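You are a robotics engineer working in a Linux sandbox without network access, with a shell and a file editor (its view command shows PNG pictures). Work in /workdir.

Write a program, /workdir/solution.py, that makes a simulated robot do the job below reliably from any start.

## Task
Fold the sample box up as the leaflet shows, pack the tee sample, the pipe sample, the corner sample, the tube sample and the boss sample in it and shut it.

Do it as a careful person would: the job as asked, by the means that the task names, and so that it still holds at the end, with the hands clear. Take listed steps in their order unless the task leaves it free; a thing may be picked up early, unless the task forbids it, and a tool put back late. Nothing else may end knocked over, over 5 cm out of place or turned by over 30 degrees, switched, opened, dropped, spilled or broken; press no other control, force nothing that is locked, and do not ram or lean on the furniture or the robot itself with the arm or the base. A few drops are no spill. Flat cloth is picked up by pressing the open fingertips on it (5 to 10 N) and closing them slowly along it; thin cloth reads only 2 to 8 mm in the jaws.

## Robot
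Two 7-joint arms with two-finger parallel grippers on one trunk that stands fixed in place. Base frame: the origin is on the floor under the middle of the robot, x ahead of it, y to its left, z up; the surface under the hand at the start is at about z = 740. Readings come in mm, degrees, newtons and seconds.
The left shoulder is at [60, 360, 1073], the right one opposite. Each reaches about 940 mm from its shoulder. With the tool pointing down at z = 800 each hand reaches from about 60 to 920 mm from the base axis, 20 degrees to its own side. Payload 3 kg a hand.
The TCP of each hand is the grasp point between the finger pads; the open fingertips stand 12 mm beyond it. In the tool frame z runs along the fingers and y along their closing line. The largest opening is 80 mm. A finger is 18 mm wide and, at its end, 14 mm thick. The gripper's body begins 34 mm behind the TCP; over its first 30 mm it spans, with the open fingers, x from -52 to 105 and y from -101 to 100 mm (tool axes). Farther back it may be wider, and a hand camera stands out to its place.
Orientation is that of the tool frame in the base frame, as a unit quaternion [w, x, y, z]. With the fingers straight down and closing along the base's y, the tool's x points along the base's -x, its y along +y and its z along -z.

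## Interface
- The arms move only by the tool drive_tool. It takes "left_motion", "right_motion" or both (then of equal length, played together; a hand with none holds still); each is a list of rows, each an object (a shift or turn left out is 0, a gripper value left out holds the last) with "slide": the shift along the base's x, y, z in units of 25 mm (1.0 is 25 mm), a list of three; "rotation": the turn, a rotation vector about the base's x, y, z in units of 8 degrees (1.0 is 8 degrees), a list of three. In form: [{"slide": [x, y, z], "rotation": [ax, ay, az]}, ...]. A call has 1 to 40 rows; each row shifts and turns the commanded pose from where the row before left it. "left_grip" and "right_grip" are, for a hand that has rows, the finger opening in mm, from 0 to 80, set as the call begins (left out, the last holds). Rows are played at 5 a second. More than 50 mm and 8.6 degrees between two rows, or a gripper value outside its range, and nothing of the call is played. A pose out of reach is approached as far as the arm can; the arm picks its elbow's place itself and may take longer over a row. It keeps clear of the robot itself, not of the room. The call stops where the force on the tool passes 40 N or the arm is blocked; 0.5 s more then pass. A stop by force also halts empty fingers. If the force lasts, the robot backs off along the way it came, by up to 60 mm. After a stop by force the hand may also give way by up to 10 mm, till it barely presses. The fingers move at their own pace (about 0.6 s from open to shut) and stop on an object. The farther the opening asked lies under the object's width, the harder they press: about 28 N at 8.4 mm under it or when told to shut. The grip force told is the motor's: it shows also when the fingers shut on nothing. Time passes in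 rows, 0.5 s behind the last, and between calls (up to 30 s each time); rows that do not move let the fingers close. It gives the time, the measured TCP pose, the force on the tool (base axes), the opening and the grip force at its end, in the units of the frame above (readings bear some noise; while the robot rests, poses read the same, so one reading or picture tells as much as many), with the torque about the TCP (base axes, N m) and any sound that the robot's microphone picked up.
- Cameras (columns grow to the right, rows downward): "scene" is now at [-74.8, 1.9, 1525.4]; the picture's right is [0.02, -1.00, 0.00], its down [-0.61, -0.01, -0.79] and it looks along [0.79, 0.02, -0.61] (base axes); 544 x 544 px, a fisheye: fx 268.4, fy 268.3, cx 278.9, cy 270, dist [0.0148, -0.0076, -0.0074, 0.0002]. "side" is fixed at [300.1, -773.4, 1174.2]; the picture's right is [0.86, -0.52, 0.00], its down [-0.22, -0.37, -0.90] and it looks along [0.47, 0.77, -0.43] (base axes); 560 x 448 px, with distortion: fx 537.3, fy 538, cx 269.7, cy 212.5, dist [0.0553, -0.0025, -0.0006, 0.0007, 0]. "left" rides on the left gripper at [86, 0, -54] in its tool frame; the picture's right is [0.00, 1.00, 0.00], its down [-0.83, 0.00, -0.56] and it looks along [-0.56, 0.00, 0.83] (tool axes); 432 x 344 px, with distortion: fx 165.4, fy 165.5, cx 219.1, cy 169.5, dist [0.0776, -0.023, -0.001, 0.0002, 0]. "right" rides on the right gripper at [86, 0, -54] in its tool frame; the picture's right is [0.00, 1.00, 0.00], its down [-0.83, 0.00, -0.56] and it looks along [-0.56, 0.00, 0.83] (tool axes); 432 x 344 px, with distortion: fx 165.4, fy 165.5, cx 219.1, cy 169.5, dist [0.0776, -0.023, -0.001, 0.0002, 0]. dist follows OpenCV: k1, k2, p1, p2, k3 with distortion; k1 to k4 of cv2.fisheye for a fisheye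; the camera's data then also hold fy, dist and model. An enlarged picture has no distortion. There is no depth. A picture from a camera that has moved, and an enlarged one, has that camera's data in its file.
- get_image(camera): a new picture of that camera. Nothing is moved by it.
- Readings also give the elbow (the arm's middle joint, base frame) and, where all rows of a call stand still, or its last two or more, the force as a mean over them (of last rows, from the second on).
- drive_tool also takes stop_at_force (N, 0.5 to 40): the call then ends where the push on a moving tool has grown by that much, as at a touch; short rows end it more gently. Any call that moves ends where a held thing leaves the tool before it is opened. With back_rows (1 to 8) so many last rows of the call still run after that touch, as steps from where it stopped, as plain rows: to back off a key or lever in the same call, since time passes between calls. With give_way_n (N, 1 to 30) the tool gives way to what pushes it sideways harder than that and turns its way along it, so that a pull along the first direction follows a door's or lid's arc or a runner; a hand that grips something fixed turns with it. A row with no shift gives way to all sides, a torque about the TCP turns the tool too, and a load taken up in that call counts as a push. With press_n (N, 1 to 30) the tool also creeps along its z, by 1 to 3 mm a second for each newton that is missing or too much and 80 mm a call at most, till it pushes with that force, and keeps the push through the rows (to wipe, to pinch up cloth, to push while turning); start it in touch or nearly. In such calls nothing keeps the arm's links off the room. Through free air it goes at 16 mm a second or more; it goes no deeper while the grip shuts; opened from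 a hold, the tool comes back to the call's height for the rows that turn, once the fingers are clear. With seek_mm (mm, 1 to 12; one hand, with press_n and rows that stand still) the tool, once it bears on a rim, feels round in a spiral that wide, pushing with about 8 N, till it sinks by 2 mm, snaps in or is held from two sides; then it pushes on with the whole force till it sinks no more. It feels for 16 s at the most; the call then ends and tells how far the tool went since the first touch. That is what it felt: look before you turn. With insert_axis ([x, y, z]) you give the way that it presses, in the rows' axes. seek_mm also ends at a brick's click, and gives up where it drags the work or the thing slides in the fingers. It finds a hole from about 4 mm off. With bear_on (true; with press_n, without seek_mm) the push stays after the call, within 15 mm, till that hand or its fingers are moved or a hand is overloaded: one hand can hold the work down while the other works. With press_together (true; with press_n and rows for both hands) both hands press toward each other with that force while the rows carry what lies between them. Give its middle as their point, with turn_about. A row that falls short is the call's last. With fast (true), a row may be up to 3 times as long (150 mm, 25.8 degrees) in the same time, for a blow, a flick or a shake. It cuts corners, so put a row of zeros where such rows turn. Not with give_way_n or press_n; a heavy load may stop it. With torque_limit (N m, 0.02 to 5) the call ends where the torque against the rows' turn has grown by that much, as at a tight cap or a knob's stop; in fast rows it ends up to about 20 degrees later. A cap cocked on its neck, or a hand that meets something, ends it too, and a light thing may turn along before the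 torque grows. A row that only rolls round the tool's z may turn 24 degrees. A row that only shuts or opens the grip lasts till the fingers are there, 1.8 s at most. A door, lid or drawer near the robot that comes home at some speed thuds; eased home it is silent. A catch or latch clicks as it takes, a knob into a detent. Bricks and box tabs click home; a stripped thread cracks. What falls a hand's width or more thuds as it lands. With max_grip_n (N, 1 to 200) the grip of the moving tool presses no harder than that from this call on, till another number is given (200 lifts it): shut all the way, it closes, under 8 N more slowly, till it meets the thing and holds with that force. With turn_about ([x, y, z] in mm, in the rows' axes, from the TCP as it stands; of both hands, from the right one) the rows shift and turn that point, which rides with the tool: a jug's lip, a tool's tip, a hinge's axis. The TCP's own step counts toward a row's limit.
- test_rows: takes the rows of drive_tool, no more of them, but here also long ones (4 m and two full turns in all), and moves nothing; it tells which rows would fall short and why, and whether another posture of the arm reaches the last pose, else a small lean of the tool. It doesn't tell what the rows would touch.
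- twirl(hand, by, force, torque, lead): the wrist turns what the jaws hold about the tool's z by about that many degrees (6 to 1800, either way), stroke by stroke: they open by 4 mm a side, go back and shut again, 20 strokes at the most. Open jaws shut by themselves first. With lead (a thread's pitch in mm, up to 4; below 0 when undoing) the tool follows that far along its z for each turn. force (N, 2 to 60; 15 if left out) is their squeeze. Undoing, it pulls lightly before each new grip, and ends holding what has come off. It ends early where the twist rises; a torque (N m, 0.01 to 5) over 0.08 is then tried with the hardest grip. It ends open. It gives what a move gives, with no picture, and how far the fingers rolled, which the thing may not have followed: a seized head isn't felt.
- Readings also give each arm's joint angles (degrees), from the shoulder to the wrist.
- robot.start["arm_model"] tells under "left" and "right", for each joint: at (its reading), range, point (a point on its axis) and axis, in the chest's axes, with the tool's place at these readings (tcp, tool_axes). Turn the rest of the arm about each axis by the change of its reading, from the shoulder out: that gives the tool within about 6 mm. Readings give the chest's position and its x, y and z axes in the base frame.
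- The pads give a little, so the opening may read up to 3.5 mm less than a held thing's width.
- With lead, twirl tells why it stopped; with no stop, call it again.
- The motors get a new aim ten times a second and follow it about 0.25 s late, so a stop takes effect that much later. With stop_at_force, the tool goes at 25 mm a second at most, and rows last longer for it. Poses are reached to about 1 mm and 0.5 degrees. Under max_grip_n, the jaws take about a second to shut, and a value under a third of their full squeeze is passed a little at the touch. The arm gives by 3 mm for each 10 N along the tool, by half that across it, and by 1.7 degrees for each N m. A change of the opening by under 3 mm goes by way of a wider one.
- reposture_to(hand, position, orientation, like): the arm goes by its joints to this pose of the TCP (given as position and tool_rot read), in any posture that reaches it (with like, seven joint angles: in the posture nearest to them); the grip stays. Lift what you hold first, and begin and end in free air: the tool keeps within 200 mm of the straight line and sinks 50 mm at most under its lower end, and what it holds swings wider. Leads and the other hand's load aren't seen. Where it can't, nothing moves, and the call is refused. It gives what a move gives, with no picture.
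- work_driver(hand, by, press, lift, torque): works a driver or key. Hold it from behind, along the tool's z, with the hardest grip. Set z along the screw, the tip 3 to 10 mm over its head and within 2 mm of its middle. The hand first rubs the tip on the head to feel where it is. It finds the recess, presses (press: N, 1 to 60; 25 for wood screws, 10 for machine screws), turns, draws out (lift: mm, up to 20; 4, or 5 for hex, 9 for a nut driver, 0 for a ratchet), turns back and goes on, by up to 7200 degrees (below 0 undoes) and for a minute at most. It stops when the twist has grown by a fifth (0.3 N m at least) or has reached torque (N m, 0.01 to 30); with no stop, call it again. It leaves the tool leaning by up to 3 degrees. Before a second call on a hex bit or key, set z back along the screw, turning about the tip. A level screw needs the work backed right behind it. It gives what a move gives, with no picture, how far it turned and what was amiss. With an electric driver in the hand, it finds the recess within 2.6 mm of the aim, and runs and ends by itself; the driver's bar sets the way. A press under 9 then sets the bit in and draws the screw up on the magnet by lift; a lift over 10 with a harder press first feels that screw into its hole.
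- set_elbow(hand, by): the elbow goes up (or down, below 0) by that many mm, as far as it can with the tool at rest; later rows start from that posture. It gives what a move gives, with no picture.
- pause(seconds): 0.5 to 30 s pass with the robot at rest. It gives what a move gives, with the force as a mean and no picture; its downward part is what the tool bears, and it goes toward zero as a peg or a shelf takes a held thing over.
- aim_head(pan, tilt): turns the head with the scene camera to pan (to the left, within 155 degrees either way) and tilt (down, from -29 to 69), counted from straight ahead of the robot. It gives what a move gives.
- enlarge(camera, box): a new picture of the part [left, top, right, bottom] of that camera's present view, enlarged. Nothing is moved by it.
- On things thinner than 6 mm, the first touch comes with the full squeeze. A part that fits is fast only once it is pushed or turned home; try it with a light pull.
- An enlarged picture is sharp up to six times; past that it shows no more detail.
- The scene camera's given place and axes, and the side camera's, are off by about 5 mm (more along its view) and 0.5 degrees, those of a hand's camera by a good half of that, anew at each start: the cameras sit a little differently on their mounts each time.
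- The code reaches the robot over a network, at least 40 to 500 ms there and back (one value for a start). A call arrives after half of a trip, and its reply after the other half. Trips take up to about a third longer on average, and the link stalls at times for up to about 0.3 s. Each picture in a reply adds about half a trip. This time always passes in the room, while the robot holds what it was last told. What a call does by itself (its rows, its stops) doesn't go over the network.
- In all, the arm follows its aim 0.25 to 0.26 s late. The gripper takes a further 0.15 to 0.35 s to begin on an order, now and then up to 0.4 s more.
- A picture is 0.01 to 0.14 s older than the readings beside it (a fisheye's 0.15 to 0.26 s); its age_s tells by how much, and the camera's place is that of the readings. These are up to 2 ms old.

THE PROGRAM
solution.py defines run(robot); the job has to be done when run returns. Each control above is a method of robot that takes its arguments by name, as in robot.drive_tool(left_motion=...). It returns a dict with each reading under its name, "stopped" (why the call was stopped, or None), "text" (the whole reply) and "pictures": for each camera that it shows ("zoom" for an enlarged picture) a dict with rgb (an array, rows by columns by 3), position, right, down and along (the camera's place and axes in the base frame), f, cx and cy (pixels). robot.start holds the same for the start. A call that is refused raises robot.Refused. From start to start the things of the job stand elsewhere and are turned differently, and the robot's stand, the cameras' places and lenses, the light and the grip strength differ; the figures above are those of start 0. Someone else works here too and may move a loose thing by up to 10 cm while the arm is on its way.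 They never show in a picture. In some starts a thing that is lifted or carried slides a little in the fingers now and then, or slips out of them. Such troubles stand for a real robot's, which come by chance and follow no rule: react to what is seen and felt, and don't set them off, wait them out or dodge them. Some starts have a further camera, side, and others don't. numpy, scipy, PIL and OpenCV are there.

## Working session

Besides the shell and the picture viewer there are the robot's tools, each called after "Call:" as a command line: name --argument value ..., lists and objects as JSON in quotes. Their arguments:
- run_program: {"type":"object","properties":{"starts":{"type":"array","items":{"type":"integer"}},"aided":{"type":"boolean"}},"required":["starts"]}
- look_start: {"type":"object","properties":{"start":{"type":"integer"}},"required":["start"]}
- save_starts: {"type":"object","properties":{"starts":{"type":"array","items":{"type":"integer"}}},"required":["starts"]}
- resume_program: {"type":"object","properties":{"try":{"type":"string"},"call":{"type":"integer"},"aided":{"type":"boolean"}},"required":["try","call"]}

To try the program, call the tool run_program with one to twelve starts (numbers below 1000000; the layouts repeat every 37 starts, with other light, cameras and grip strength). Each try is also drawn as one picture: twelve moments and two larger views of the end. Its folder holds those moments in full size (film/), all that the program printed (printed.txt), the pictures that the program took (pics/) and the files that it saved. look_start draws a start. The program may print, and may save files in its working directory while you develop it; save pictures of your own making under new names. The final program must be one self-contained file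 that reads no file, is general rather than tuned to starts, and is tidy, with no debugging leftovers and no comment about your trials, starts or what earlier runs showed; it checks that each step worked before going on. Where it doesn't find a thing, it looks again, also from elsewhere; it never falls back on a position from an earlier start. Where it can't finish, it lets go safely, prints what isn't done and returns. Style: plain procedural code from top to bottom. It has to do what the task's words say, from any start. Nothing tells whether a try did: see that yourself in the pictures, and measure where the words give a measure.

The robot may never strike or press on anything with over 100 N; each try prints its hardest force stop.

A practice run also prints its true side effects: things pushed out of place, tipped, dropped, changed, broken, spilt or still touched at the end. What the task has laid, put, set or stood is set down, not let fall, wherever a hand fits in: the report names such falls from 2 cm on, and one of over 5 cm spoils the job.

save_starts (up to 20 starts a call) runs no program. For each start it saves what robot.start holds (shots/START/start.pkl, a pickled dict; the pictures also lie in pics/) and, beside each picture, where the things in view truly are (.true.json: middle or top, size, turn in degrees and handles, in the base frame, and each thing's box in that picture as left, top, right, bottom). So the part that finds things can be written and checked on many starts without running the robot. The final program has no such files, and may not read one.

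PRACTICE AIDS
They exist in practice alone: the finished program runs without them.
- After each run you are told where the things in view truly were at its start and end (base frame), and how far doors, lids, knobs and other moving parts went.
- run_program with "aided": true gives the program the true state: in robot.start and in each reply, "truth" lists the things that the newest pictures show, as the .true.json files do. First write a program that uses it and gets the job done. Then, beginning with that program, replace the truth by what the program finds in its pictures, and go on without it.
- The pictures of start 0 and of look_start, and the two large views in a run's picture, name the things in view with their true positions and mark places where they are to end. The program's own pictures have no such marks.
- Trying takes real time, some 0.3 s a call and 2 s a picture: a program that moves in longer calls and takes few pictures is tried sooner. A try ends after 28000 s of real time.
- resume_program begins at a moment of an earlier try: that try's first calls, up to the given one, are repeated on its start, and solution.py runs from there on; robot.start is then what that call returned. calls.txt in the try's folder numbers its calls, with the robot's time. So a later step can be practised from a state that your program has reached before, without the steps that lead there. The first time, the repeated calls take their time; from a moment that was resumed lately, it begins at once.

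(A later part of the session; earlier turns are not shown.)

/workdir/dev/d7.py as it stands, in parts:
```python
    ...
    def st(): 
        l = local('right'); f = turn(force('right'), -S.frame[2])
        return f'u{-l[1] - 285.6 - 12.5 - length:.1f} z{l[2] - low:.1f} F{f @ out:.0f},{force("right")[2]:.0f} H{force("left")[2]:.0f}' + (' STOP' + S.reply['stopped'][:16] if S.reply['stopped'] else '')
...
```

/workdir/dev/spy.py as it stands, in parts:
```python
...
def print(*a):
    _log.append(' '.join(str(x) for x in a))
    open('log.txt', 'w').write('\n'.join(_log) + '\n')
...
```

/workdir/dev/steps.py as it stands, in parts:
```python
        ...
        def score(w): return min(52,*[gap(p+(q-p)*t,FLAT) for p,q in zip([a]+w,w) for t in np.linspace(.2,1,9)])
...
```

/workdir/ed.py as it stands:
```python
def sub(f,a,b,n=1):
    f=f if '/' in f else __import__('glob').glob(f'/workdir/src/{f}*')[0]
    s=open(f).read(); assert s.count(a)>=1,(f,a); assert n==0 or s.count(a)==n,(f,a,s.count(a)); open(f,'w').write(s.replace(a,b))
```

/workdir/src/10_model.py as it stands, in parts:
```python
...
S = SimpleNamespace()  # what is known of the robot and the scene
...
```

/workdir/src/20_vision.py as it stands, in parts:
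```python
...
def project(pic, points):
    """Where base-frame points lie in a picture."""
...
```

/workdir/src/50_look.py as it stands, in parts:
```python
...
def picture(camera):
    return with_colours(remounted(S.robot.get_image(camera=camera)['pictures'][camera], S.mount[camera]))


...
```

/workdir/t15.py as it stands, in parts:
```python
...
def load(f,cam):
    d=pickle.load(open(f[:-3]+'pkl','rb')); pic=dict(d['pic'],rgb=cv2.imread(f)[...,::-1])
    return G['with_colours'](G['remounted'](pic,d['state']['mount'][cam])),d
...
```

```bash
cd /workdir && cat src/70_pack.py && cat src/90_main.py
```

```text
# ---------------------------------------------------------------- handling the samples

def from_shoulder(point, hand='left'):
    """How far a point is from a hand's shoulder, and at which heading."""
    dx, dy = point[0] - SHOULDER[hand][0], point[1] - SHOULDER[hand][1]
    return np.hypot(dx, dy), np.degrees(np.arctan2(dy, dx)) + 360 * (hand == 'right')


def scan():
    """Finds the samples that lie outside the box, and how much room there is at each point of the bench."""
    xs, ys = np.arange(S.edge - 70, 1060, 2.0), np.arange(-320, 640, 2.0)
    pic = close_up('scene', overview(), [(x, y, BENCH) for x in xs[::40] for y in ys[::40]])
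    free = cv2.morphologyEx((from_above(pic, pic['bench'], xs, ys) > 0.5).astype(np.uint8), cv2.MORPH_CLOSE, disc(3))
    S.room = *np.meshgrid(xs, ys, indexing='ij'), 2 * cv2.distanceTransform(free, cv2.DIST_L2, 5)
    found, wanted = [], len(SAMPLES) - len(S.packed)
    for y in (None, 330, 130):  # what the head misses is looked for from the left hand
        if y is not None:
            travel('left', np.array([650, y, BENCH + 260, 90, 0, 0]), hold=1)
            pic = picture('left')
        for point in find_samples(pic, xs, ys, S.box, S.folds):
            in_reach = point[0] > S.edge and min(from_shoulder(point, hand)[0] for hand in SHOULDER) < STRETCH + 15
            if in_reach and all(np.linalg.norm(point - other) > 45 for other in found):
                found.append(point)
        if len(found) >= wanted:
            break
    S.loose = sorted(found[:wanted], key=lambda point: -from_shoulder(point)[0])


def in_the_way(x, y):
    """Whether a sample there would meet the blank or the hands that fold it, or be too far to turn to."""
    u, v = turn((x - S.box[0], y - S.box[1]), -S.box[2])
    by_blank = (np.abs(u) < 195) & (v > -380) & (v < 245)
    return by_blank | (x < S.edge + 300) & (y < FOLD_Y + 365) | (from_shoulder((x, y))[0] > REACH)


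def inspect(hand, point):
    """Looks straight down on the sample near a point with a hand's camera."""
    for _ in range(3):
        distance, way = from_shoulder(point, hand)
        swing = np.interp(distance, [480, 640], [100, 0])
        pose = np.array([0, 0, 0, way + SIDE[hand] * max(30, swing), *turn((-20, 0), way + SIDE[hand] * swing)])
        tcp, axes = tool_frame(pose)
        pose[:3] = [*point, BENCH + 175] - tcp - axes @ [86, 0, -54]
        travel(hand, pose, 85, hold=1)
        pic = close_up(hand, picture(hand), [(*(point + turn((85, 0), a)), BENCH) for a in range(0, 360, 30)])
        kind, middle, heading, breadth = describe_sample(pic, point)
        if np.linalg.norm(middle - point) < 14:
            return kind, middle, heading, breadth
        point = middle
    raise Trouble('the sample is not seen well')


def pick_up(hand, point):
    """Takes up the sample near a point and gives its kind and its middle from the fingers."""
    kind, middle, heading, breadth = inspect(hand, point)
    distance, way = from_shoulder(middle, hand)
    place = middle + turn((0, 12 * (kind == 'corner')), heading)
    opening, least, most = SAMPLES[kind][:3] if kind in SAMPLES else (min(80, breadth + 20), 2, 60)
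    if kind == 'pipe':
        others = [other - middle for other in S.loose if np.linalg.norm(other - middle) > 30] + [turn((200, 0), 90)]
        heading = np.degrees(np.arctan2(*min(others, key=np.linalg.norm)[::-1]))
    if distance > REACH:
        heading = way + np.clip(wrap(heading - way, 0, 90), -15, 15) * (kind != 'pipe')
        lean = turn((-np.interp(distance, [REACH, 830, 875], [8, 25, 42]), 0), heading)
        place -= turn((max(0, distance - STRETCH), 0), way)
        pose, opening, least, most = np.array([*place, BENCH + 17, heading, *lean]), 76, 2, 60
    else:
        heading = wrap(heading, way + 90 * SIDE[hand], 90 if kind == 'boss' else 180)
        pose = np.array([*place, BENCH + (12 if kind in SAMPLES else 8), heading, 0, 0])
    travel(hand, above(pose, 44), 85, grip=opening)
    go(hand, pose, mm=5, hold=1, stop_at_force=8)
    pinch(hand, pose, least, most)
    S.carrier, S.carried = hand, pose
    go(hand, above(pose, pose[2] - BENCH + 38), mm=12, hold=1)
    return kind, turn(middle - place, -heading)


def set_down(pose, height):
    """Carries the sample to a pose, lowers it till it stands and lets go of it."""
    hand = S.carrier
    held = width(hand)
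    go(hand, above(S.aim[hand], height), above(pose, height), mm=25)
    S.carried = pose
    go(hand, above(pose, max(pose[2] - BENCH + 8, height - 34)), mm=12)
    go(hand, pose + [0, 0, 4, 0, 0, 0], mm=5, stop_at_force=5, may_stop=True)
    if not S.reply['stopped']:
        go(hand, pose - [0, 0, 1, 0, 0, 0], mm=1.2, hold=1, stop_at_force=3, may_stop=True)
    S.carried = None
    kept = width(hand) > 2
    release(hand, min(80, max(held, width(hand)) + 10))
    rise(hand, 90, mm=20)
    if not kept:
        raise Trouble('the sample slipped')


def in_turn(points):
    """The first of these samples; after each mishap, another one."""
    return points[S.mishaps % len(points)]


def room_made():
    scan()
    return not any(in_the_way(*point) for point in S.loose)


def move_aside(point=None):
    """Stands a sample in easy reach of the left hand and clear of the folding; the right hand fetches far ones."""
    if point is None:
        point = in_turn([point for point in S.loose if in_the_way(*point)])
    x, y, room = S.room
    distance = from_shoulder((x, y))[0]
    left, right = (from_shoulder(point, hand)[0] for hand in SHOULDER)
    if left > max(STRETCH - 35, right):
        hand, leaning, cost = 'right', right > REACH + 40, distance
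        own = from_shoulder((x, y), hand)[0]
        allowed = (own > 620) & (own < max(right, REACH - 10)) & (distance < STRETCH - 50)
    else:
        hand, leaning = 'left', left > REACH + 40
        cost = y + 0.3 * np.abs(distance - 500 - 240 * leaning)
        allowed = ~(in_the_way(x, y) | in_the_way(x - 18, y - 18)) & (distance < REACH - 25)
    cost = cost + 30 * np.maximum(0, 58 + 30 * leaning - room)
    best = np.where(allowed & (x > S.edge + 45), cost, np.inf).argmin()
    _, offset = pick_up(hand, point)
    spot, pose = np.array([x.flat[best], y.flat[best]]), S.carried
    swing = from_shoulder(spot, hand)[1] - from_shoulder(pose, hand)[1]
    if hand == 'left' and not pose[4:].any():
        swing = wrap(90 - pose[3])
    pose = np.array([*(spot - turn(offset, pose[3] + swing)), pose[2], pose[3] + swing, *turn(pose[4:], swing)])
    set_down(pose, pose[2] - BENCH + 38)


def look_inside():
    """Where steel is seen in the box, on a grid of 1 mm in the box's frame."""
    pic = locate()
    x, y = np.meshgrid(np.arange(-88, 89.0), np.arange(-76, 72.0), indexing='ij')
    uv = project(pic, in_base(S.box, np.column_stack([x.ravel(), y.ravel(), np.full(x.size, 18)])))
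    taken = binary_fill_holes(sample_at(pic['card'], uv).reshape(x.shape) < 0.5).astype(np.float32)
    return x, y, cv2.morphologyEx(taken, cv2.MORPH_OPEN, disc(7))


def all_packed():
    S.inside = look_inside()
    area = S.inside[2].sum()
    if S.packing is not None and area > S.area + 600:
        S.packed.append(S.packing)
    S.packing, S.area = None, area
    return len(S.packed) == len(SAMPLES)


def pack_sample():
    settle(PACK_Y)
    scan()
    if not S.loose:
        raise Trouble('a sample is not to be seen')
    point = in_turn(S.loose[::-1])
    if from_shoulder(point)[0] > REACH - 5:
        move_aside(point)
        return
    kind, offset = pick_up('left', point)
    if kind not in SAMPLES or kind in S.packed:
        kind = next(kind for kind in SAMPLES if kind not in S.packed)
    slot, (half_x, half_y) = SAMPLES[kind][3:]
    x, y, taken = S.inside
    overlap = cv2.boxFilter(cv2.erode(taken, disc(9)), -1, (2 * half_y, 2 * half_x), normalize=False)
    shift = -turn(offset, 90)
    fits = (np.abs(x + shift[0]) < 57 - width('left') / 2) & (np.abs(x) < 66) & (np.abs(y + 2) < 48)
    best = np.where(fits, overlap + np.hypot(x + shift[0] - slot[0], y - slot[1]), np.inf).argmin()
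    S.packing = kind
    set_down(at(x.flat[best] + shift[0], y.flat[best], S.carried[2] - BENCH + CARD, 90), 76)


# ---------------------------------------------------------------- the job

def until(done, act, what, tries=4):
    """Acts till a look shows the step done; after a mishap the hands let go and it looks again."""
    S.mishaps = 0
    for attempt in range(tries + 1):
        try:
            if done():
                return
            if attempt < tries:
                act()
        except (Trouble, S.robot.Refused) as mishap:
            print(f'{what}: {mishap}')
            S.mishaps += 1
            let_go()
    raise Trouble(what)


def folded(least, *names):
    """Whether a new look shows these panels folded that far."""
    locate(*names)
    return min(S.folds[name] for name in names) >= least


def one_side_up():
    folded(0, 'near side', 'far side')
    return max(S.folds['near side'], S.folds['far side']) >= SIDE_UP


def front_locked():
    locate()
    return S.folds.get('inner', 0) > 80


def lid_shut():
    """Whether the head sees the lid lying level on the box, with the flap inside."""
    if not S.folds.get('back'):
        return False
    scene = overview()
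    pic = close_up('scene', scene, in_base(S.box, [(x, y, z) for x in (-150, 150) for y in (-340, 160)
                                                   for z in (0, 200)]))
    shut = {**S.folds, 'back': 90, 'lid': 90, 'flap': 90}
    guesses = [shut] + [{**S.folds, 'back': back, 'lid': lid} for back in range(0, 81, 10) for lid in range(0, 81, 10)]
    folds = min(guesses, key=lambda folds: mismatch([pic], S.box, folds))
    pose, folds, _, share = fit([pic], S.box, folds, ('back', 'lid'))
    S.folds.update(back=max(1, folds['back']), lid=folds['lid'])
    return share > 0.5 and folds['back'] > 80 and folds['back'] + folds['lid'] > 173


def run(robot):
    S.robot, S.reply = robot, robot.start
    S.aim = {'left': [0, 0, 0, 110], 'right': [0, 0, 0, 240]}
    S.aim = {hand: measured(hand) for hand in S.aim}
    S.mount = {camera: np.zeros(6) for camera in ('scene', 'left', 'right')}
    S.box, S.folds, S.clicks, S.surveyed = np.array([600.0, 0, 0]), {}, 0, False
    S.carrier, S.carried, S.packing, S.packed = None, None, None, []
    S.reply = robot.aim_head(pan=0, tilt=48)
    try:
        until(lambda: S.surveyed, survey, 'finding the blank')
        until(room_made, move_aside, 'making room', 14)
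        until(one_side_up, first_side, 'folding the first side up', 6)
        until(lambda: folded(SIDE_UP, 'near side', 'far side'), second_side, 'folding the second side up', 6)
        until(lambda: folded(60, 'near back ear', 'far back ear'), lambda: ears('back'), 'turning the back ears in')
        until(lambda: folded(60, 'near front ear', 'far front ear'), lambda: ears('front'), 'turning the front ears in')
        until(front_locked, front_wall, 'locking the front wall', 6)
        until(all_packed, pack_sample, 'packing the samples', 14)
        until(lambda: folded(42, 'flap'), crease_flap, 'creasing the flap', 6)
        until(lambda: folded(WING_UP, 'far wing'), crease_far_wing, 'creasing the far wing', 6)
        until(lambda: folded(WING_UP, 'near wing'), crease_near_wing, 'creasing the near wing')
        until(lid_shut, shut_lid, 'shutting the lid')
        print('The box is folded, packed and shut.')
    except Trouble as step:
        let_go()
        print(f'Not done: {step}, and the steps after it.')
```

```bash
cd /workdir && cat src/40_motion.py && cat src/20_vision.py
```

```text
# ---------------------------------------------------------------- moving the hands

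def tool_frame(pose):
    lean = Rotation.from_rotvec([-pose[5], pose[4], 0], degrees=True)
    axes = (lean * Rotation.from_euler('z', pose[3], degrees=True)).as_matrix() @ np.diag([1.0, -1, -1])
    return np.array(pose[:3]) - 12 * axes[:, 2], axes


def measured(hand):
    w, x, y, z = S.reply[hand + '_tool_rot']
    axes = Rotation.from_quat([x, y, z, w]).as_matrix()
    slant = np.hypot(*axes[:2, 2])
    lean = -axes[:2, 2] * np.degrees(np.arctan2(slant, -axes[2, 2])) / max(slant, 1e-9)
    ahead = Rotation.from_rotvec([lean[1], -lean[0], 0], degrees=True).apply(axes[:, 0])
    heading = wrap(np.degrees(np.arctan2(ahead[1], ahead[0])), S.aim[hand][3])
    return np.array([*(S.reply[hand + '_position'] + 12 * axes[:, 2]), heading, *lean])


def force(hand):
    return np.array(S.reply[hand + '_force'], float)


def width(hand):
    return S.reply[hand + '_gripper_width']


def rows_through(poses):
    frames = [tool_frame(pose) for pose in poses]
    return [{'slide': ((b[0] - a[0]) / 25).tolist(),
             'rotation': (Rotation.from_matrix(b[1] @ a[1].T).as_rotvec(degrees=True) / 8).tolist()}
            for a, b in zip(frames, frames[1:])]


def move(paths, mm=40.0, deg=8.0, grips=None, hold=0, may_stop=False, **options):
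    """Moves hands through their lists of poses, together, at mm and deg a row, and rests for hold rows."""
    for hand in paths:
        if np.linalg.norm(force(hand)) < 2.5 and np.linalg.norm((measured(hand) - S.aim[hand])[:3]) > 2:
            S.aim[hand] = measured(hand)
    tracks = {hand: [S.aim[hand]] for hand in paths}
    legs = max(len(path) for path in paths.values())
    for leg in range(legs):
        ways = {hand: path[min(leg, len(path) - 1)] - tracks[hand][-1] for hand, path in paths.items()}
        length = max(np.linalg.norm(way[:3]) + 0.21 * np.hypot(*way[4:]) for way in ways.values())
        count = int(np.ceil(max(0.5, length / mm, *[np.linalg.norm(way[3:]) / deg for way in ways.values()]) - 1e-6))
        shares = [k / count for k in range(1, count)]
        if leg == legs - 1 and length / count > 10:
            shares += [1 - rest / count for rest in (0.45, 0.18, 0.05)]
        for hand, way in ways.items():
            tracks[hand] += [tracks[hand][-1] + way * share for share in shares + [1]]
    rows = {hand: rows_through(track + track[-1:] * hold) for hand, track in tracks.items()}
    for first in range(0, max(map(len, rows.values())), 40):
        S.reply = S.robot.drive_tool(**{hand + '_motion': rows[hand][first:first + 40] for hand in paths},
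                                     **{hand + '_grip': float(grip) for hand, grip in (grips or {}).items()},
                                     **options)
        S.clicks += S.reply['text'].partition('heard:')[2].count('click')
        if S.reply['stopped']:
            break
    for hand in S.aim:
        off = np.linalg.norm((measured(hand) - S.aim[hand])[:3])
        if hand in paths:
            S.aim[hand] = measured(hand) if S.reply['stopped'] or 'press_n' in options else tracks[hand][-1]
        elif S.reply['stopped'] and np.linalg.norm(force(hand)) < 10 and off > 5:
            S.aim[hand] = measured(hand)
    if S.reply['stopped'] and not may_stop:
        raise Trouble(S.reply['stopped'])
    for hand in paths:
        off = np.linalg.norm((measured(hand) - S.aim[hand])[:3])
        if 'out of reach' in S.reply['text'] and off > 8 + np.linalg.norm(force(hand)):
            S.aim[hand] = measured(hand)
            raise Trouble(f'the {hand} hand fell short')


def go(hand, *path, grip=None, **options):
    move({hand: path}, grips=None if grip is None else {hand: grip}, **options)


def at(x, y, z, heading, lean_x=0.0, lean_y=0.0):
    """A hand pose given in the box's frame."""
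    yaw = S.frame[2]
    return np.array([*(S.frame[:2] + turn((x, y), yaw)), BENCH + z, heading + yaw, *turn((lean_x, lean_y), yaw)])


def above(pose, z):
    return np.array([*pose[:2], BENCH + z, *pose[3:]])


def rise(hand, z=100.0, **options):
    go(hand, above(S.aim[hand], max(z, S.aim[hand][2] - BENCH)), **options)


def way_to(hand, pose, z):
    """A path to a pose at a height that clears the box and the samples, bowed round the arm's own shoulder."""
    start, end = (above(place, max(z, place[2] - BENCH)) for place in (S.aim[hand], pose))
    middle = (start + end) / 2
    first, half, last = (np.linalg.norm(place[:2] - SHOULDER[hand]) for place in (start, middle, end))
    wanted = min(480, (first + last) / 2)
    middle[:2] += (middle[:2] - SHOULDER[hand]) * (wanted / half - 1)
    needed = (start[2] > S.aim[hand][2] + 5, half < wanted - 25, end[2] > pose[2] + 5, True)
    return [place for place, need in zip((start, middle, end, pose), needed) if need]


def travel(hand, pose, z=100.0, **options):
    go(hand, *way_to(hand, pose, z), **options)


def untwist(hand):
    """Brings the elbow back over the line from shoulder to hand, where it has wandered off."""
    joints = S.reply[hand + '_joint angles']
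    if abs(joints[2]) > 35:
        sign = -SIDE[hand]
        way = np.degrees(np.arctan2(*(S.aim[hand][:2] - SHOULDER[hand])[::-1]))
        like = [sign * way, joints[1], 0, joints[3], 0, joints[5], sign * (way + 180 - S.aim[hand][3])]
        S.reply = S.robot.reposture_to(hand=hand, position=list(S.reply[hand + '_position']),
                                       orientation=list(S.reply[hand + '_tool_rot']), like=list(map(float, like)))


def park(hand, y=None):
    """Takes a hand out of the way, to its own side of the box."""
    y = S.box[1] + 330 * SIDE[hand] if y is None else y
    pose = np.array([590, np.clip(y, -560, 560), BENCH + 150, 180 - 90 * SIDE[hand], 0, 0])
    if np.abs(pose - S.aim[hand]).max() > 25:
        travel(hand, pose, 78)
    untwist(hand)


def pinch(hand, pose, least, most):
    """Shuts the jaws at a pose and checks that they hold something of the right thickness."""
    go(hand, pose, grip=0, hold=4)
    if width(hand) > most:
        go(hand, pose, hold=3)
    if not least < width(hand) < most:
        raise Trouble(f'the {hand} jaws read {width(hand)} mm')


def release(hand, opening):
    go(hand, S.aim[hand], grip=opening, hold=3)


def hover(hand, x, y, heading, lean_x, lean_y):
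    """Brings the shut fingertips to just over the flat card."""
    along, across = turn((lean_x, lean_y), -heading)
    pose = at(x, y, 6.3 + 7 * abs(sin(along)) + 12 * abs(sin(across)), heading, lean_x, lean_y)
    travel(hand, above(pose, 90), grip=0)
    go(hand, pose, hold=1)


def bear(hand, newtons):
    """Presses the card down from hover(); the push stays till the hand moves."""
    go(hand, S.aim[hand] - [0, 0, 5, 0, 0, 0], mm=1, hold=2, may_stop=True)
    for _ in range(6):
        missing = newtons - force(hand)[2]
        if missing < 3:
            return
        go(hand, S.aim[hand] - [0, 0, missing / 2.9, 0, 0, 0], mm=1.5, hold=2, may_stop=True)
    raise Trouble(f'the {hand} hand finds nothing to hold down')


def let_go():
    """Sets down what is carried, opens what pinches and lifts both hands clear."""
    if S.carried is not None and width(S.carrier) > 2:
        try:
            travel(S.carrier, above(S.carried, 30), 76, mm=20)
            go(S.carrier, S.carried, mm=3, stop_at_force=6, may_stop=True)
        except (Trouble, S.robot.Refused):
            pass
    S.carried = None
    for hand in sorted(S.aim, key=lambda hand: (1.2 < width(hand) < 6, -S.aim[hand][2])):  # the tray's holder last
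        try:
            if 1.2 < width(hand) < 60:
                go(hand, measured(hand), grip=width(hand) + 20, hold=3, may_stop=True, max_grip_n=200)
            rise(hand, 80, mm=15, may_stop=True)
        except (Trouble, S.robot.Refused):
            pass


# ---------------------------------------------------------------- seeing the box

def project(pic, points):
    """Where base-frame points lie in a picture."""
    d = np.asarray(points, float) - pic['position']
    x, y, z = d @ pic['right'], d @ pic['down'], d @ pic['along']
    k = pic.get('dist', np.zeros(5))
    if pic.get('model') == 'fisheye':
        r = np.maximum(np.hypot(x, y), 1e-9)
        t = np.arctan2(r, z)
        gain = t * np.polyval([*k[3::-1], 1], t * t) / r
        u, v = x * gain, y * gain
    else:
        x, y = x / np.maximum(z, 5), y / np.maximum(z, 5)
        r2 = np.minimum(x * x + y * y, 3)
        gain = np.polyval([k[4], k[1], k[0], 1], r2)
        u = x * gain + 2 * k[2] * x * y + k[3] * (r2 + 2 * x * x)
        v = y * gain + 2 * k[3] * x * y + k[2] * (r2 + 2 * y * y)
    return np.stack([pic['f'] * u + pic['cx'], pic.get('fy', pic['f']) * v + pic['cy']], axis=-1)


def remounted(pic, error):
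    """The picture with its camera shifted (mm) and turned (degrees) in the camera's own axes."""
    axes = np.column_stack([pic['right'], pic['down'], pic['along']])
    turned = axes @ Rotation.from_rotvec(error[3:], degrees=True).as_matrix()
    return dict(pic, position=pic['position'] + axes @ error[:3],
                right=turned[:, 0], down=turned[:, 1], along=turned[:, 2])


def sample_at(image, uv):
    return map_coordinates(image, [uv[..., 1], uv[..., 0]], order=1, cval=0)


def with_colours(pic):
    """Adds 'warm' (red less blue), and 'card', 'bench' and 'other' as 0 or 1, to a picture."""
    r, g, b = cv2.GaussianBlur(pic['rgb'].astype(np.float32), (0, 0), 0.7).transpose(2, 0, 1)
    total = r + g + b + 10
    warmth, green, blue = (r - b) / total, (g - r) / total, (b - g) / total
    bench, limit = (green > 0.05) & (blue < 0.12), 0.09
    if bench.any():  # the bench tells the camera's colour cast
        limit = np.median(warmth[bench]) + 0.22
        bench = (green > np.median(green[bench]) - 0.042) & (blue < np.median(blue[bench]) + 0.055)
    card, bench = (warmth > limit).astype(np.float32), bench.astype(np.float32)
    return dict(pic, warm=r - b, card=card, bench=bench, other=(1 - card) * (1 - bench))


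def fill(size, rings):
    """The outline of plates, each given as the picture points round its two faces."""
    mask = np.zeros(size, np.uint8)
    for ring in rings:
        cv2.fillConvexPoly(mask, cv2.convexHull(np.round(ring.reshape(-1, 2) * 8).astype(np.int32)), 1, shift=3)
    return mask.astype(np.float32)


def silhouette(pic, pose, folds):
    return fill(pic['card'].shape, [project(pic, ring) for ring in shape(pose, folds)])


def find_edges(pic, pose, folds, span):
    """For the model's points on its silhouette: their numbers, normals and where the card ends near them."""
    rings = [project(pic, ring) for ring in shape(pose, folds)]
    mask = fill(pic['card'].shape, rings)
    uv = np.concatenate([ring.reshape(-1, 2) for ring in rings])
    along = np.concatenate([(np.roll(ring, -1, 1) - np.roll(ring, 1, 1)).reshape(-1, 2) for ring in rings])
    normal = along[:, ::-1] * [1, -1] / np.maximum(np.linalg.norm(along, axis=1), 1e-6)[:, None]
    normal *= np.sign(sample_at(mask, uv - 3 * normal) - sample_at(mask, uv + 3 * normal))[:, None]
    in_view = np.all((uv > 6) & (uv < np.array(mask.shape[::-1]) - 7), axis=1)
    outer = (sample_at(mask, uv + 1.6 * normal) < 0.3) & (sample_at(mask, uv + 4 * normal) < 0.1)
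    which = np.flatnonzero(in_view & outer & (sample_at(mask, uv - 2.5 * normal) > 0.9))
    uv, normal = uv[which], normal[which]
    steps = np.arange(-span - 2, span + 2.1, 0.25)
    line = uv[:, None] + steps[:, None] * normal[:, None]
    drop = -gaussian_filter1d(sample_at(pic['warm'], line), 2, order=1, axis=1)[:, 8:-8]
    card = sample_at(pic['card'], line)
    drop *= (card[:, :-16] > 0.5) & (card[:, 16:] < 0.5)
    best = steps[8:-8][drop.argmax(axis=1)]
    seen = drop.max(axis=1) > 1.5
    return which[seen], normal[seen], (uv + best[:, None] * normal)[seen], len(which)


def fit(pics, pose, folds, loose=(), calibrate=False):
    """Fits the box's pose, the loose folds and, if asked, the camera's mount to the card's edges.

    Gives the pose, the folds, the mount's error and the share of the silhouette that agrees.
    """
    def unpack(p):
        return p[:3], {**folds, **dict(zip(loose, p[9:]))}, p[3:9]

    def offsets(p, edges):
        pose, folds, error = unpack(p)
        points = np.concatenate([ring.reshape(-1, 3) for ring in shape(pose, folds)])
        return np.concatenate([((project(remounted(pic, error), points[which]) - at) * normal).sum(axis=1)
                               for pic, (which, normal, at, _) in zip(pics, edges)])

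    start = np.array([*pose, *np.zeros(6), *[folds.get(name, 0) for name in loose]], float)
    doubt = np.array([30, 30, 10, *[3 * calibrate + 1e-4] * 3, *[0.3 * calibrate + 1e-4] * 3, *[3] * len(loose)])
    p = start.copy()
    for span in (14, 10, 7, 4, 3, 2, 2):
        pose, now, error = unpack(p)
        edges = [find_edges(remounted(pic, error), pose, now, span) for pic in pics]
        miss = offsets(p, edges)
        slope = np.column_stack([(offsets(p + step, edges) - miss) / 0.01 for step in np.eye(len(p)) * 0.01])
        change = np.zeros(len(p))
        for _ in range(5):
            weight = 0.5 / (1 + ((miss + slope @ change) / (span / 3)) ** 2) ** 2
            change = -np.linalg.solve(slope.T * weight @ slope + np.diag(doubt ** -2),
                                      slope.T @ (weight * miss) + (p - start) / doubt ** 2)
        p += change
    return *unpack(p), np.sum(np.abs(offsets(p, edges)) < 1.2) / max(1, sum(edge[3] for edge in edges))


def mismatch(pics, pose, folds, doubt=0.5):
    """The share of the silhouette by which model and pictures differ; what may hide the card counts by doubt."""
    around = in_base(pose, [(x, y, 0) for x in np.linspace(-180, 180, 9) for y in np.linspace(-350, 220, 9)])
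    wrong, area = 0, 1
    for pic in pics:
        mask = silhouette(pic, pose, folds)
        near = fill(mask.shape, [project(pic, around)])
        wrong += (mask * (pic['bench'] + doubt * pic['other']) + (1 - mask) * near * pic['card']).sum()
        area += mask.sum()
    return wrong / area


def in_base(pose, points):
    x, y, z = np.array(points, float).T
    return np.column_stack([turn((x, y), pose[2]).T + pose[:2], z + BENCH])


def from_above(pic, image, xs, ys, height=0.0):
    """An image as seen on a level grid; rows run along x."""
    x, y = np.meshgrid(xs, ys, indexing='ij')
    uv = project(pic, np.stack([x, y, np.full_like(x, BENCH + height)], axis=-1)).astype(np.float32)
    return cv2.remap(image, uv[..., 0], uv[..., 1], cv2.INTER_LINEAR)


def search_box(pic, folds, guess, yaws):
    """The pose at which the box's silhouette best covers card in a picture of the whole bench, or None."""
    xs, ys = np.arange(0, 1300, 4.0), np.arange(-900, 700, 4.0)
    evidence = from_above(pic, pic['card'] - pic['bench'], xs, ys)
    best = (0.5, None)
    for yaw in yaws:
        rings = []
        for ring in shape([*guess, yaw], folds):
            ray = ring - pic['position']
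            shadow = pic['position'] + ray * (BENCH - pic['position'][2]) / ray[..., 2:]
            rings.append((shadow[..., 1::-1] - guess[::-1]) / 4 + 90)
        mask = fill((181, 181), rings)
        score = cv2.matchTemplate(evidence, 2 * mask - cv2.dilate(mask, np.ones((11, 11))), cv2.TM_CCORR)
        i, j = np.unravel_index(score.argmax(), score.shape)
        if score[i, j] / mask.sum() > best[0]:
            best = score[i, j] / mask.sum(), np.array([xs[i + 90], ys[j + 90], wrap(yaw)])
    return best[1]


def bench_edge(pic, xs, ys):
    """The x at which the bench begins, between the given y."""
    bench, card = (from_above(pic, pic[key], xs, ys) > 0.5 for key in ('bench', 'card'))
    begins = (np.cumsum(2 * bench - 1, axis=0) + 1e-3 * np.arange(len(xs))[:, None]).argmin(axis=0)
    plain = (begins > 2) & (begins < len(xs) - 8)
    plain &= ~np.array([card[max(0, k - 6):k + 3, j].any() for j, k in enumerate(begins)])
    return xs[begins[plain]] + (xs[1] - xs[0]) / 2
```

```bash
cd /workdir && cat runs/069_start13/log.txt | cut -c1-260; cat sheet.py
```

```text
## finding the blank call 1 t=1
   [15] box [ 684. -104.   -7.] err [ 1.6 -0.2 -0. ] 0.00 
   edge 499.5 {'scene': array([ 6.8, -1.5,  1.3,  0. ,  0. ,  0. ]), 'left': array([0., 0., 0., 0., 0., 0.]), 'right': array([ 2. ,  2.6,  1.6, -0.1, -0. ,  0. ])}
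## making room call 15 t=30
   [20] scan tee[874.  74.]e7 boss[864. 246.]e10 tube[750. 270.]e4 corner[674. 112.]e5 pipe[556.  82.]e16 5
   [23] inspect tee is tee err [-0.7  1.4] 0 tilt 0
   [38] scan corner[ 800. -170.]e312 corner[ 768. -206.]e335 pipe[ 564. -164.]e261 pipe[566. -66.]e163 pipe[558. -18.]e115 5
   !! inspect [41]: Trouble no sample lies there
making room: no sample lies there
   [49] scan corner[ 792. -142.]e283 corner[810. -96.]e251 corner[804. -48.]e208 corner[778.  12.]e145 corner[674. 112.]e5 5
   !! inspect [52]: Trouble no sample lies there
making room: no sample lies there
   [60] scan corner[804. -60.]e217 corner[822. -14.]e195 corner[790.  22.]e147 corner[674. 112.]e5 pipe[556.  80.]e18 5
   !! inspect [63]: Trouble no sample lies there
making room: no sample lies there
   [71] scan boss[864. 246.]e10 tube[750. 270.]e4 corner[674. 112.]e5 tee[640. 276.]e4 pipe[556.  82.]e16 5
   [74] inspect boss is boss err [-1.6  0.7] 0 tilt 0
   [89] scan corner[ 784. -176.]e311 corner[ 806. -122.]e271 corner[798. -74.]e226 corner[674. 112.]e5 pipe[558.  84.]e14 5
   [92] inspect corner is corner err [0.1 0.2] 0 tilt 0
   [107] scan pipe[ 798. -170.]e356 pipe[ 766. -206.]e365 pipe[ 564. -166.]e263 pipe[566. -68.]e165 pipe[558. -20.]e117 5
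   !! inspect [110]: Trouble no sample lies there
making room: no sample lies there
   [118] scan pipe[ 792. -144.]e333 pipe[808. -98.]e314 pipe[802. -50.]e281 pipe[772.  14.]e225 pipe[558.  80.]e18 5
   [124] inspect pipe is pipe err [-1.2 -0.2] -0 tilt 0
   [139] scan tube[ 798. -124.]e397 tube[802. -76.]e350 tube[820. -30.]e308 tube[796.  12.]e262 tee[638. 276.]e6 5
   !! inspect [142]: Trouble no sample lies there
making room: no sample lies there
   [150] scan tube[826.  12.]e269 boss[792. 394.]e9 tube[750. 270.]e4 tee[638. 276.]e6 corner[550. 276.]e3 5
   !! inspect [153]: Trouble no sample lies there
making room: no sample lies there
   [157] reposture_to left [ -23.  -25.   -7.  154.   -4.   51. -117.]
   [161] scan tube[824.  14.]e266 boss[792. 394.]e9 tube[750. 270.]e4 tee[640. 276.]e4 corner[550. 276.]e3 5
   !! inspect [164]: Trouble no sample lies there
making room: no sample lies there
   [171] scan tube[826.  12.]e269 boss[792. 394.]e9 tube[750. 270.]e4 tee[640. 276.]e4 corner[550. 276.]e3 5
   !! inspect [174]: Trouble no sample lies there
making room: no sample lies there
   [181] scan tube[824.  14.]e266 boss[792. 394.]e9 tube[750. 268.]e5 tee[638. 276.]e6 corner[550. 276.]e3 5
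   !! inspect [184]: Trouble no sample lies there
making room: no sample lies there
   [187] drive_tool left [-150.   46.  122.  151.  -42.   65.  -87.]
   [188] reposture_to left [ -30.  -25.   -1.  154.   -0.   51. -120.]
   [192] scan tube[826.  12.]e269 boss[792. 394.]e9 tube[750. 270.]e4 tee[638. 276.]e6 corner[550. 276.]e3 5
   !! inspect [195]: Trouble no sample lies there
making room: no sample lies there
   [202] scan tube[824.  12.]e268 boss[792. 394.]e9 tube[750. 270.]e4 tee[638. 276.]e6 corner[550. 276.]e3 5
Not done: making room, and the steps after it.
t=326
import sys,glob,os
from PIL import Image,ImageDraw
# sheet.py pattern [cols] [width] [rundir]
d=sys.argv[4] if len(sys.argv)>4 else sorted(glob.glob('/workdir/runs/*'),key=os.path.getmtime)[-1]
fs=[]
for p in sys.argv[1].split(','): fs+=sorted(glob.glob(d+'/'+p))
cols=int(sys.argv[2]) if len(sys.argv)>2 else 3; w=int(sys.argv[3]) if len(sys.argv)>3 else 480
h=int(w*.8); rows=(len(fs)+cols-1)//cols
if not fs: sys.exit()
W=Image.new('RGB',(cols*w,rows*h))
for i,f in enumerate(fs):
    im=Image.open(f).convert('RGB'); k=min(w/im.width,h/im.height); im=im.resize((int(im.width*k),int(im.height*k)),Image.LANCZOS).point(lambda v:255*(v/255)**.75)
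    ImageDraw.Draw(im).text((3,3),os.path.basename(f),fill=(255,255,0))
    W.paste(im,((i%cols)*w,(i//cols)*h))
W.save('/workdir/pics/s.png'); print(d,len(fs))
```

```bash
cd /workdir && python3 sheet.py 'p0020_left.png,p0038_left.png,p0049_left.png,p0071_left.png,p0150_left.png,p0161_left.png' 3 480 runs/069_start13
```

```text
runs/069_start13 6
```

View /workdir/pics/s.png

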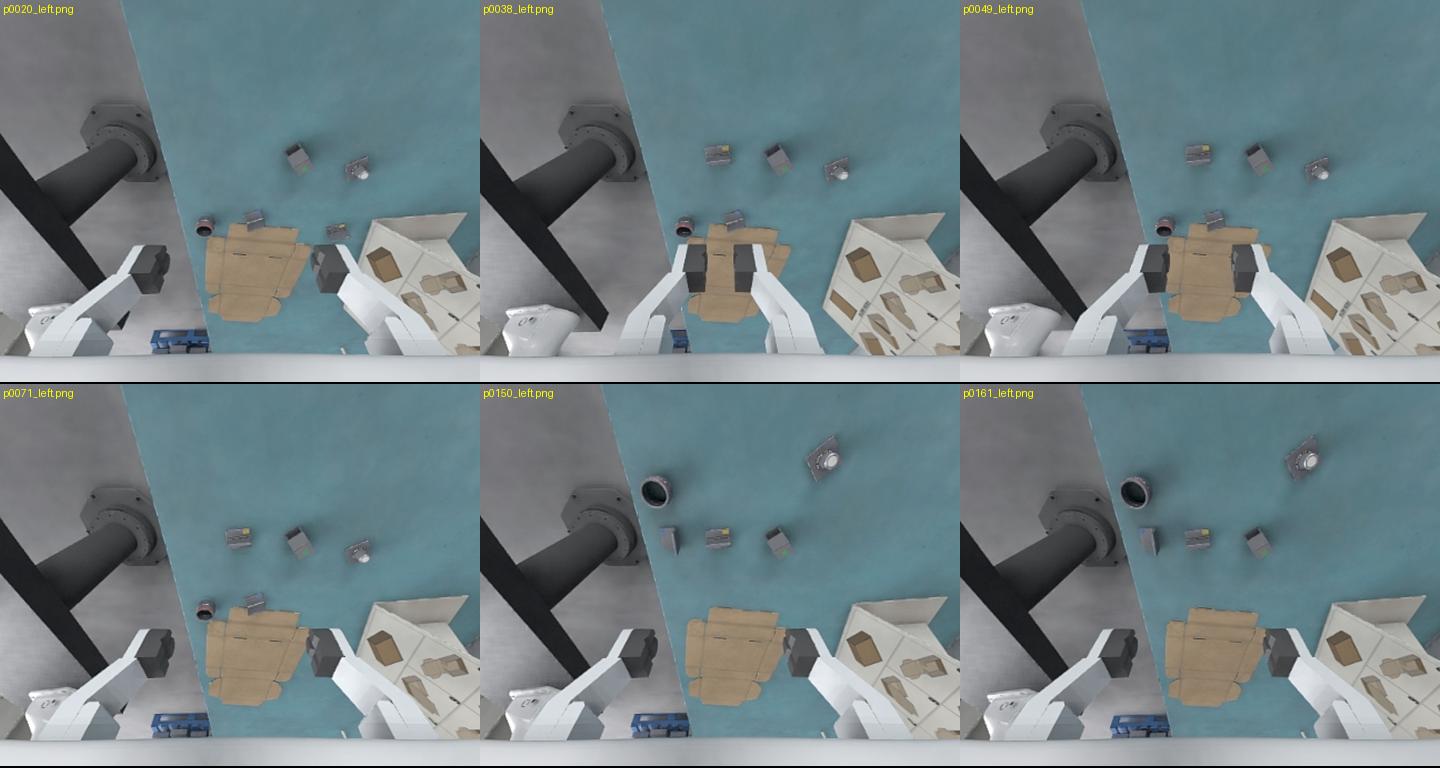

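```bash
cd /workdir && python3 - <<'E'
from ed import sub
sub('70', """            pic = picture('left')
        for point""", """            pic = picture('left')
            pic['other'][int(project(pic, S.aim['left'][:3])[1]) - 22:] = 0  # the hand's own fingers
        for point""")
E
cat t13.py | head -40; sed -n 1,60p dev/spy.py
```

```text
import glob,pickle,sys,cv2,numpy as np
src=''.join(open(f).read() for f in sorted(glob.glob('src/*.py')))
G={}; exec(src.replace("score.max() > 0.4","score.max() > 0.1").replace("score.max() > 0.5","score.max() > 0.1").replace("found.append(np.array([xs[i], ys[j]]))","found.append(np.array([xs[i], ys[j], score.max()]))"),G)
T=[];F=[]
for f in sorted(sum([glob.glob(f'runs/{r}_start*/p*_scenez.pkl') for r in sys.argv[1:]],[])):
    d=pickle.load(open(f,'rb')); st=d['state']
    if st['folds'].get('back'): continue
    pic=dict(d['pic'],rgb=cv2.imread(f[:-3]+'png')[...,::-1]); pic=G['with_colours'](G['remounted'](pic,st['mount']['scene']))
    xs,ys=np.arange(st['edge']-70,1060,2.),np.arange(-320,640,2.)
    found=[p for p in G['find_samples'](pic,xs,ys,st['box'],st['folds']) if p[0]>st['edge'] and min(G['from_shoulder'](p,h)[0] for h in ('left','right'))<900]
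    tr={k:np.array(v['centre'][:2]) for k,v in d['truth'].items() if k.endswith(' sample')}
    for p in found:
        near=[k for k in tr if np.linalg.norm(tr[k]-p[:2])<28]
        (T if near else F).append((round(p[2],2),near[:1],p[:2].tolist(),f[5:-11]))
print(len(T),*sorted(T)[:10],sep='\n'); print('false',*sorted(F)[::-1][:12],sep='\n')


# ======================= dev wrapper =======================
import pickle, traceback, time as _time
from PIL import Image
np.set_printoptions(precision=1, suppress=True, linewidth=200)
_log = []
D = SimpleNamespace(calls=0, T={}, n=0, t=0, q3={})
def print(*a):
    _log.append(' '.join(str(x) for x in a))
    open('log.txt', 'w').write('\n'.join(_log) + '\n')
def things(r):
    t = r.get('truth') or []
    return t.get('things', t) if isinstance(t, dict) else t
class Spy:
    def __init__(s, r): s.r = r; s.start = r.start; s.Refused = r.Refused; s.note(r.start)
    def note(s, r):
        D.last = {x['name'].replace('sample box ', ''): x for x in things(r)}
        D.T.update(D.last)
    def __getattr__(s, k):
        def f(**kw):
            D.calls += 1
            r = getattr(s.r, k)(**kw)
            D.t = r.get('t', D.t)
            if things(r): s.note(r)
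            if k in ('get_image', 'enlarge'):
                name = 'zoom' if k == 'enlarge' else kw['camera']
                pic = dict(r['pictures'][name])
                cv2.imwrite(f"p{D.calls:04d}_{kw['camera']}{'z' * (name == 'zoom')}.png", pic.pop('rgb')[..., ::-1])
                pickle.dump(dict(pic=pic, truth=D.last, state=state()), open(f"p{D.calls:04d}_{kw['camera']}{'z' * (name == 'zoom')}.pkl", 'wb'))
            elif k != 'test_rows':
                extra = [l for l in r['text'].split('\n') if not l.startswith(('t:', 'left_', 'right_', 'chest', 'head', 'stops so')) and 'joints allow' not in l and 'stopped: None' not in l]
                q = {h: r.get(h + '_joint angles') for h in ('left', 'right')}
                for h in q:
                    if q[h] is not None and (k == 'reposture_to' and h == kw['hand'] or abs(q[h][2]) > 70 and abs(q[h][2] - D.q3.get(h, 0)) > 25): D.q3[h] = q[h][2]; extra.append(f'{k} {h} {np.round(q[h])}')
                extra = [l for l in extra if l and 'by as much as was asked' not in l]
                if extra: print(f'   [{D.calls}]', ' | '.join(extra)[:260])
            return r
        return f
def state():
    return {k: v for k, v in vars(S).items() if k not in ('robot', 'reply')}
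def true_box():
    b = D.T.get('sample box')
    return None if b is None else np.array([*b['centre'][:2], wrap(b['yaw'] - 180)])
def true_folds():
    return ' '.join(f"{''.join(w[0] for w in k.split())}={x['now']:.0f}" for k, x in sorted(D.last.items()) if abs(x.get('now', 0)) > 1)
def believed():
    return ' '.join(f"{''.join(w[0] for w in k.split())}={v:.0f}" for k, v in S.folds.items() if v > 1)
def traced(name, after=None, mark=False):
    f = globals()[name]
    def g(*a, **kw):
        if mark:
            pickle.dump(dict(calls=D.calls, state=state()), open(f'at_{D.calls:04d}_{name}.pkl', 'wb'))
            print(f'## {name}{a if a and not isinstance(a[0], dict) else ""} call {D.calls} t={D.t:.0f}')
        try:
            r = f(*a, **kw)
        except Exception as e:
            if mark or after: print(f'   !! {name} [{D.calls}]: {type(e).__name__} {str(e)[:150]}')
            raise
        if after: after(r, *a, **kw)
```

```bash
cd /workdir && cat > t14.py <<'E'
import glob,pickle,sys,cv2,numpy as np
src=''.join(open(f).read() for f in sorted(glob.glob('src/*.py')))
G={}; exec(src.replace("found.append(np.array([xs[i], ys[j]]))","found.append(np.array([xs[i], ys[j], score.max()]))"),G)
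T=[];F=[];M=[]
for f in sorted(glob.glob('runs/069_start*/p*_left.pkl')):
    d=pickle.load(open(f,'rb')); st=d['state']
    if abs(st['aim']['left'][0]-650)>1 or abs(st['aim']['left'][2]-1000)>1: continue
    pic=dict(d['pic'],rgb=cv2.imread(f[:-3]+'png')[...,::-1]); pic=G['with_colours'](G['remounted'](pic,st['mount']['left']))
    row=int(G['project'](pic, st['aim']['left'][:3])[1]) - 22
    pic['other'][row:]=0
    xs,ys=np.arange(st['edge']-70,1060,2.),np.arange(-320,640,2.)
    found=[p for p in G['find_samples'](pic,xs,ys,st['box'],st['folds']) if p[0]>st['edge'] and min(G['from_shoulder'](p,h)[0] for h in ('left','right'))<900]
    tr={k:np.array(v['centre'][:2]) for k,v in d['truth'].items() if k.endswith(' sample')}
    for p in found:
        near=[k for k in tr if np.linalg.norm(tr[k]-p[:2])<28]
        (T if near else F).append((round(p[2],2),near[:1],p[:2].tolist(),f[5:-4]))
    for k in tr:
        if not any(np.linalg.norm(tr[k]-p[:2])<28 for p in found): M.append((k,tr[k].round().tolist(),st['aim']['left'][1],f[5:-4]))
print(row,len(T),*sorted(T)[:4],sep='\n'); print('false',len(F),*sorted(F)[::-1][:8],sep='\n'); print('missed',len(M),*M[:40:3],sep='\n')
E
python3 t14.py
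```

```text
203
241
(np.float64(0.4), ['pipe sample'], [598.5, 366.0], '069_start6/p0020_left')
(np.float64(0.4), ['pipe sample'], [600.5, 362.0], '069_start6/p0059_left')
(np.float64(0.42), ['boss sample'], [617.5, 118.0], '069_start1/p0020_left')
(np.float64(0.42), ['pipe sample'], [600.5, 366.0], '069_start6/p0212_left')
false
0
missed
69
('tee sample', [543.0, 31.0], np.float64(330.0), '069_start1/p0020_left')
('tee sample', [543.0, 31.0], np.float64(330.0), '069_start1/p0038_left')
('boss sample', [622.0, 95.0], np.float64(330.0), '069_start1/p0038_left')
('tube sample', [671.0, -31.0], np.float64(330.0), '069_start1/p0052_left')
('tube sample', [671.0, -31.0], np.float64(330.0), '069_start1/p0066_left')
('corner sample', [421.0, 83.0], np.float64(330.0), '069_start1/p0084_left')
('corner sample', [421.0, 83.0], np.float64(330.0), '069_start1/p0095_left')
('corner sample', [421.0, 83.0], np.float64(330.0), '069_start1/p0106_left')
('corner sample', [421.0, 83.0], np.float64(330.0), '069_start1/p0120_left')
('tube sample', [671.0, -31.0], np.float64(330.0), '069_start1/p0138_left')
('tee sample', [720.0, 37.0], np.float64(330.0), '069_start1/p0160_left')
('tube sample', [671.0, -31.0], np.float64(330.0), '069_start1/p0172_left')
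('tee sample', [720.0, 37.0], np.float64(330.0), '069_start1/p0201_left')
('tube sample', [671.0, -31.0], np.float64(330.0), '069_start1/p0212_left')
```

```bash
cd /workdir && sed -i 's/\[1\]) - 22/[1]) - 12/' t14.py && python3 t14.py | head -12 && python3 - <<'E'
from ed import sub
sub('70', "[1]) - 22:] = 0", "[1]) - 12:] = 0")
sub('70', "(None, 330, 130)", "(None, 330, 80)")
E
STOP='folding the first side up' ./mk2.sh dev/d10.py && python3 mock.py 2 | tail -5; tail -5 solution.py; cat mk2.sh
```

```text
213
265
(np.float64(0.4), ['pipe sample'], [598.5, 366.0], '069_start6/p0020_left')
(np.float64(0.4), ['pipe sample'], [600.5, 362.0], '069_start6/p0059_left')
(np.float64(0.42), ['pipe sample'], [600.5, 366.0], '069_start6/p0212_left')
(np.float64(0.49), ['pipe sample'], [551.5, 356.0], '069_start13/p0202_left')
false
0
missed
45
('tee sample', [543.0, 31.0], np.float64(330.0), '069_start1/p0020_left')
('tube sample', [671.0, -31.0], np.float64(330.0), '069_start1/p0038_left')
1319 solution.py
mock time 5
Not done: dev stop, and the steps after it.
t=77

_fs, _sb = find_samples, search_box
def is_head(pic): return pic['position'][2] > 1400
def find_samples(pic, *a): return [] if is_head(pic) else _fs(pic, *a)
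def search_box(pic, *a): return None if is_head(pic) else _sb(pic, *a)
STOP = 'folding the first side up'
#!/bin/bash
# mk2.sh                       -> final solution.py
# mk2.sh dev/x.py [at_N.pkl]   -> with the dev wrapper (and resume state); env STOP="step name"
cd /workdir
if [ -z "$1" ]; then cat src/*.py > solution.py; else cat src/*.py dev/spy.py $1 > solution.py; fi
if [ -n "$2" ]; then python3 -c "
import pickle
b=open('$2','rb').read(); open('solution.py','a').write('RESUME = pickle.loads('+repr(b)+')\n'); print('resume at call',pickle.loads(b)['calls'])"; fi
if [ -n "$STOP" ]; then echo "STOP = '$STOP'" >> solution.py; fi
python3 -m py_compile solution.py && wc -l solution.py
python3 -m pyflakes solution.py 2>/dev/null | head
```

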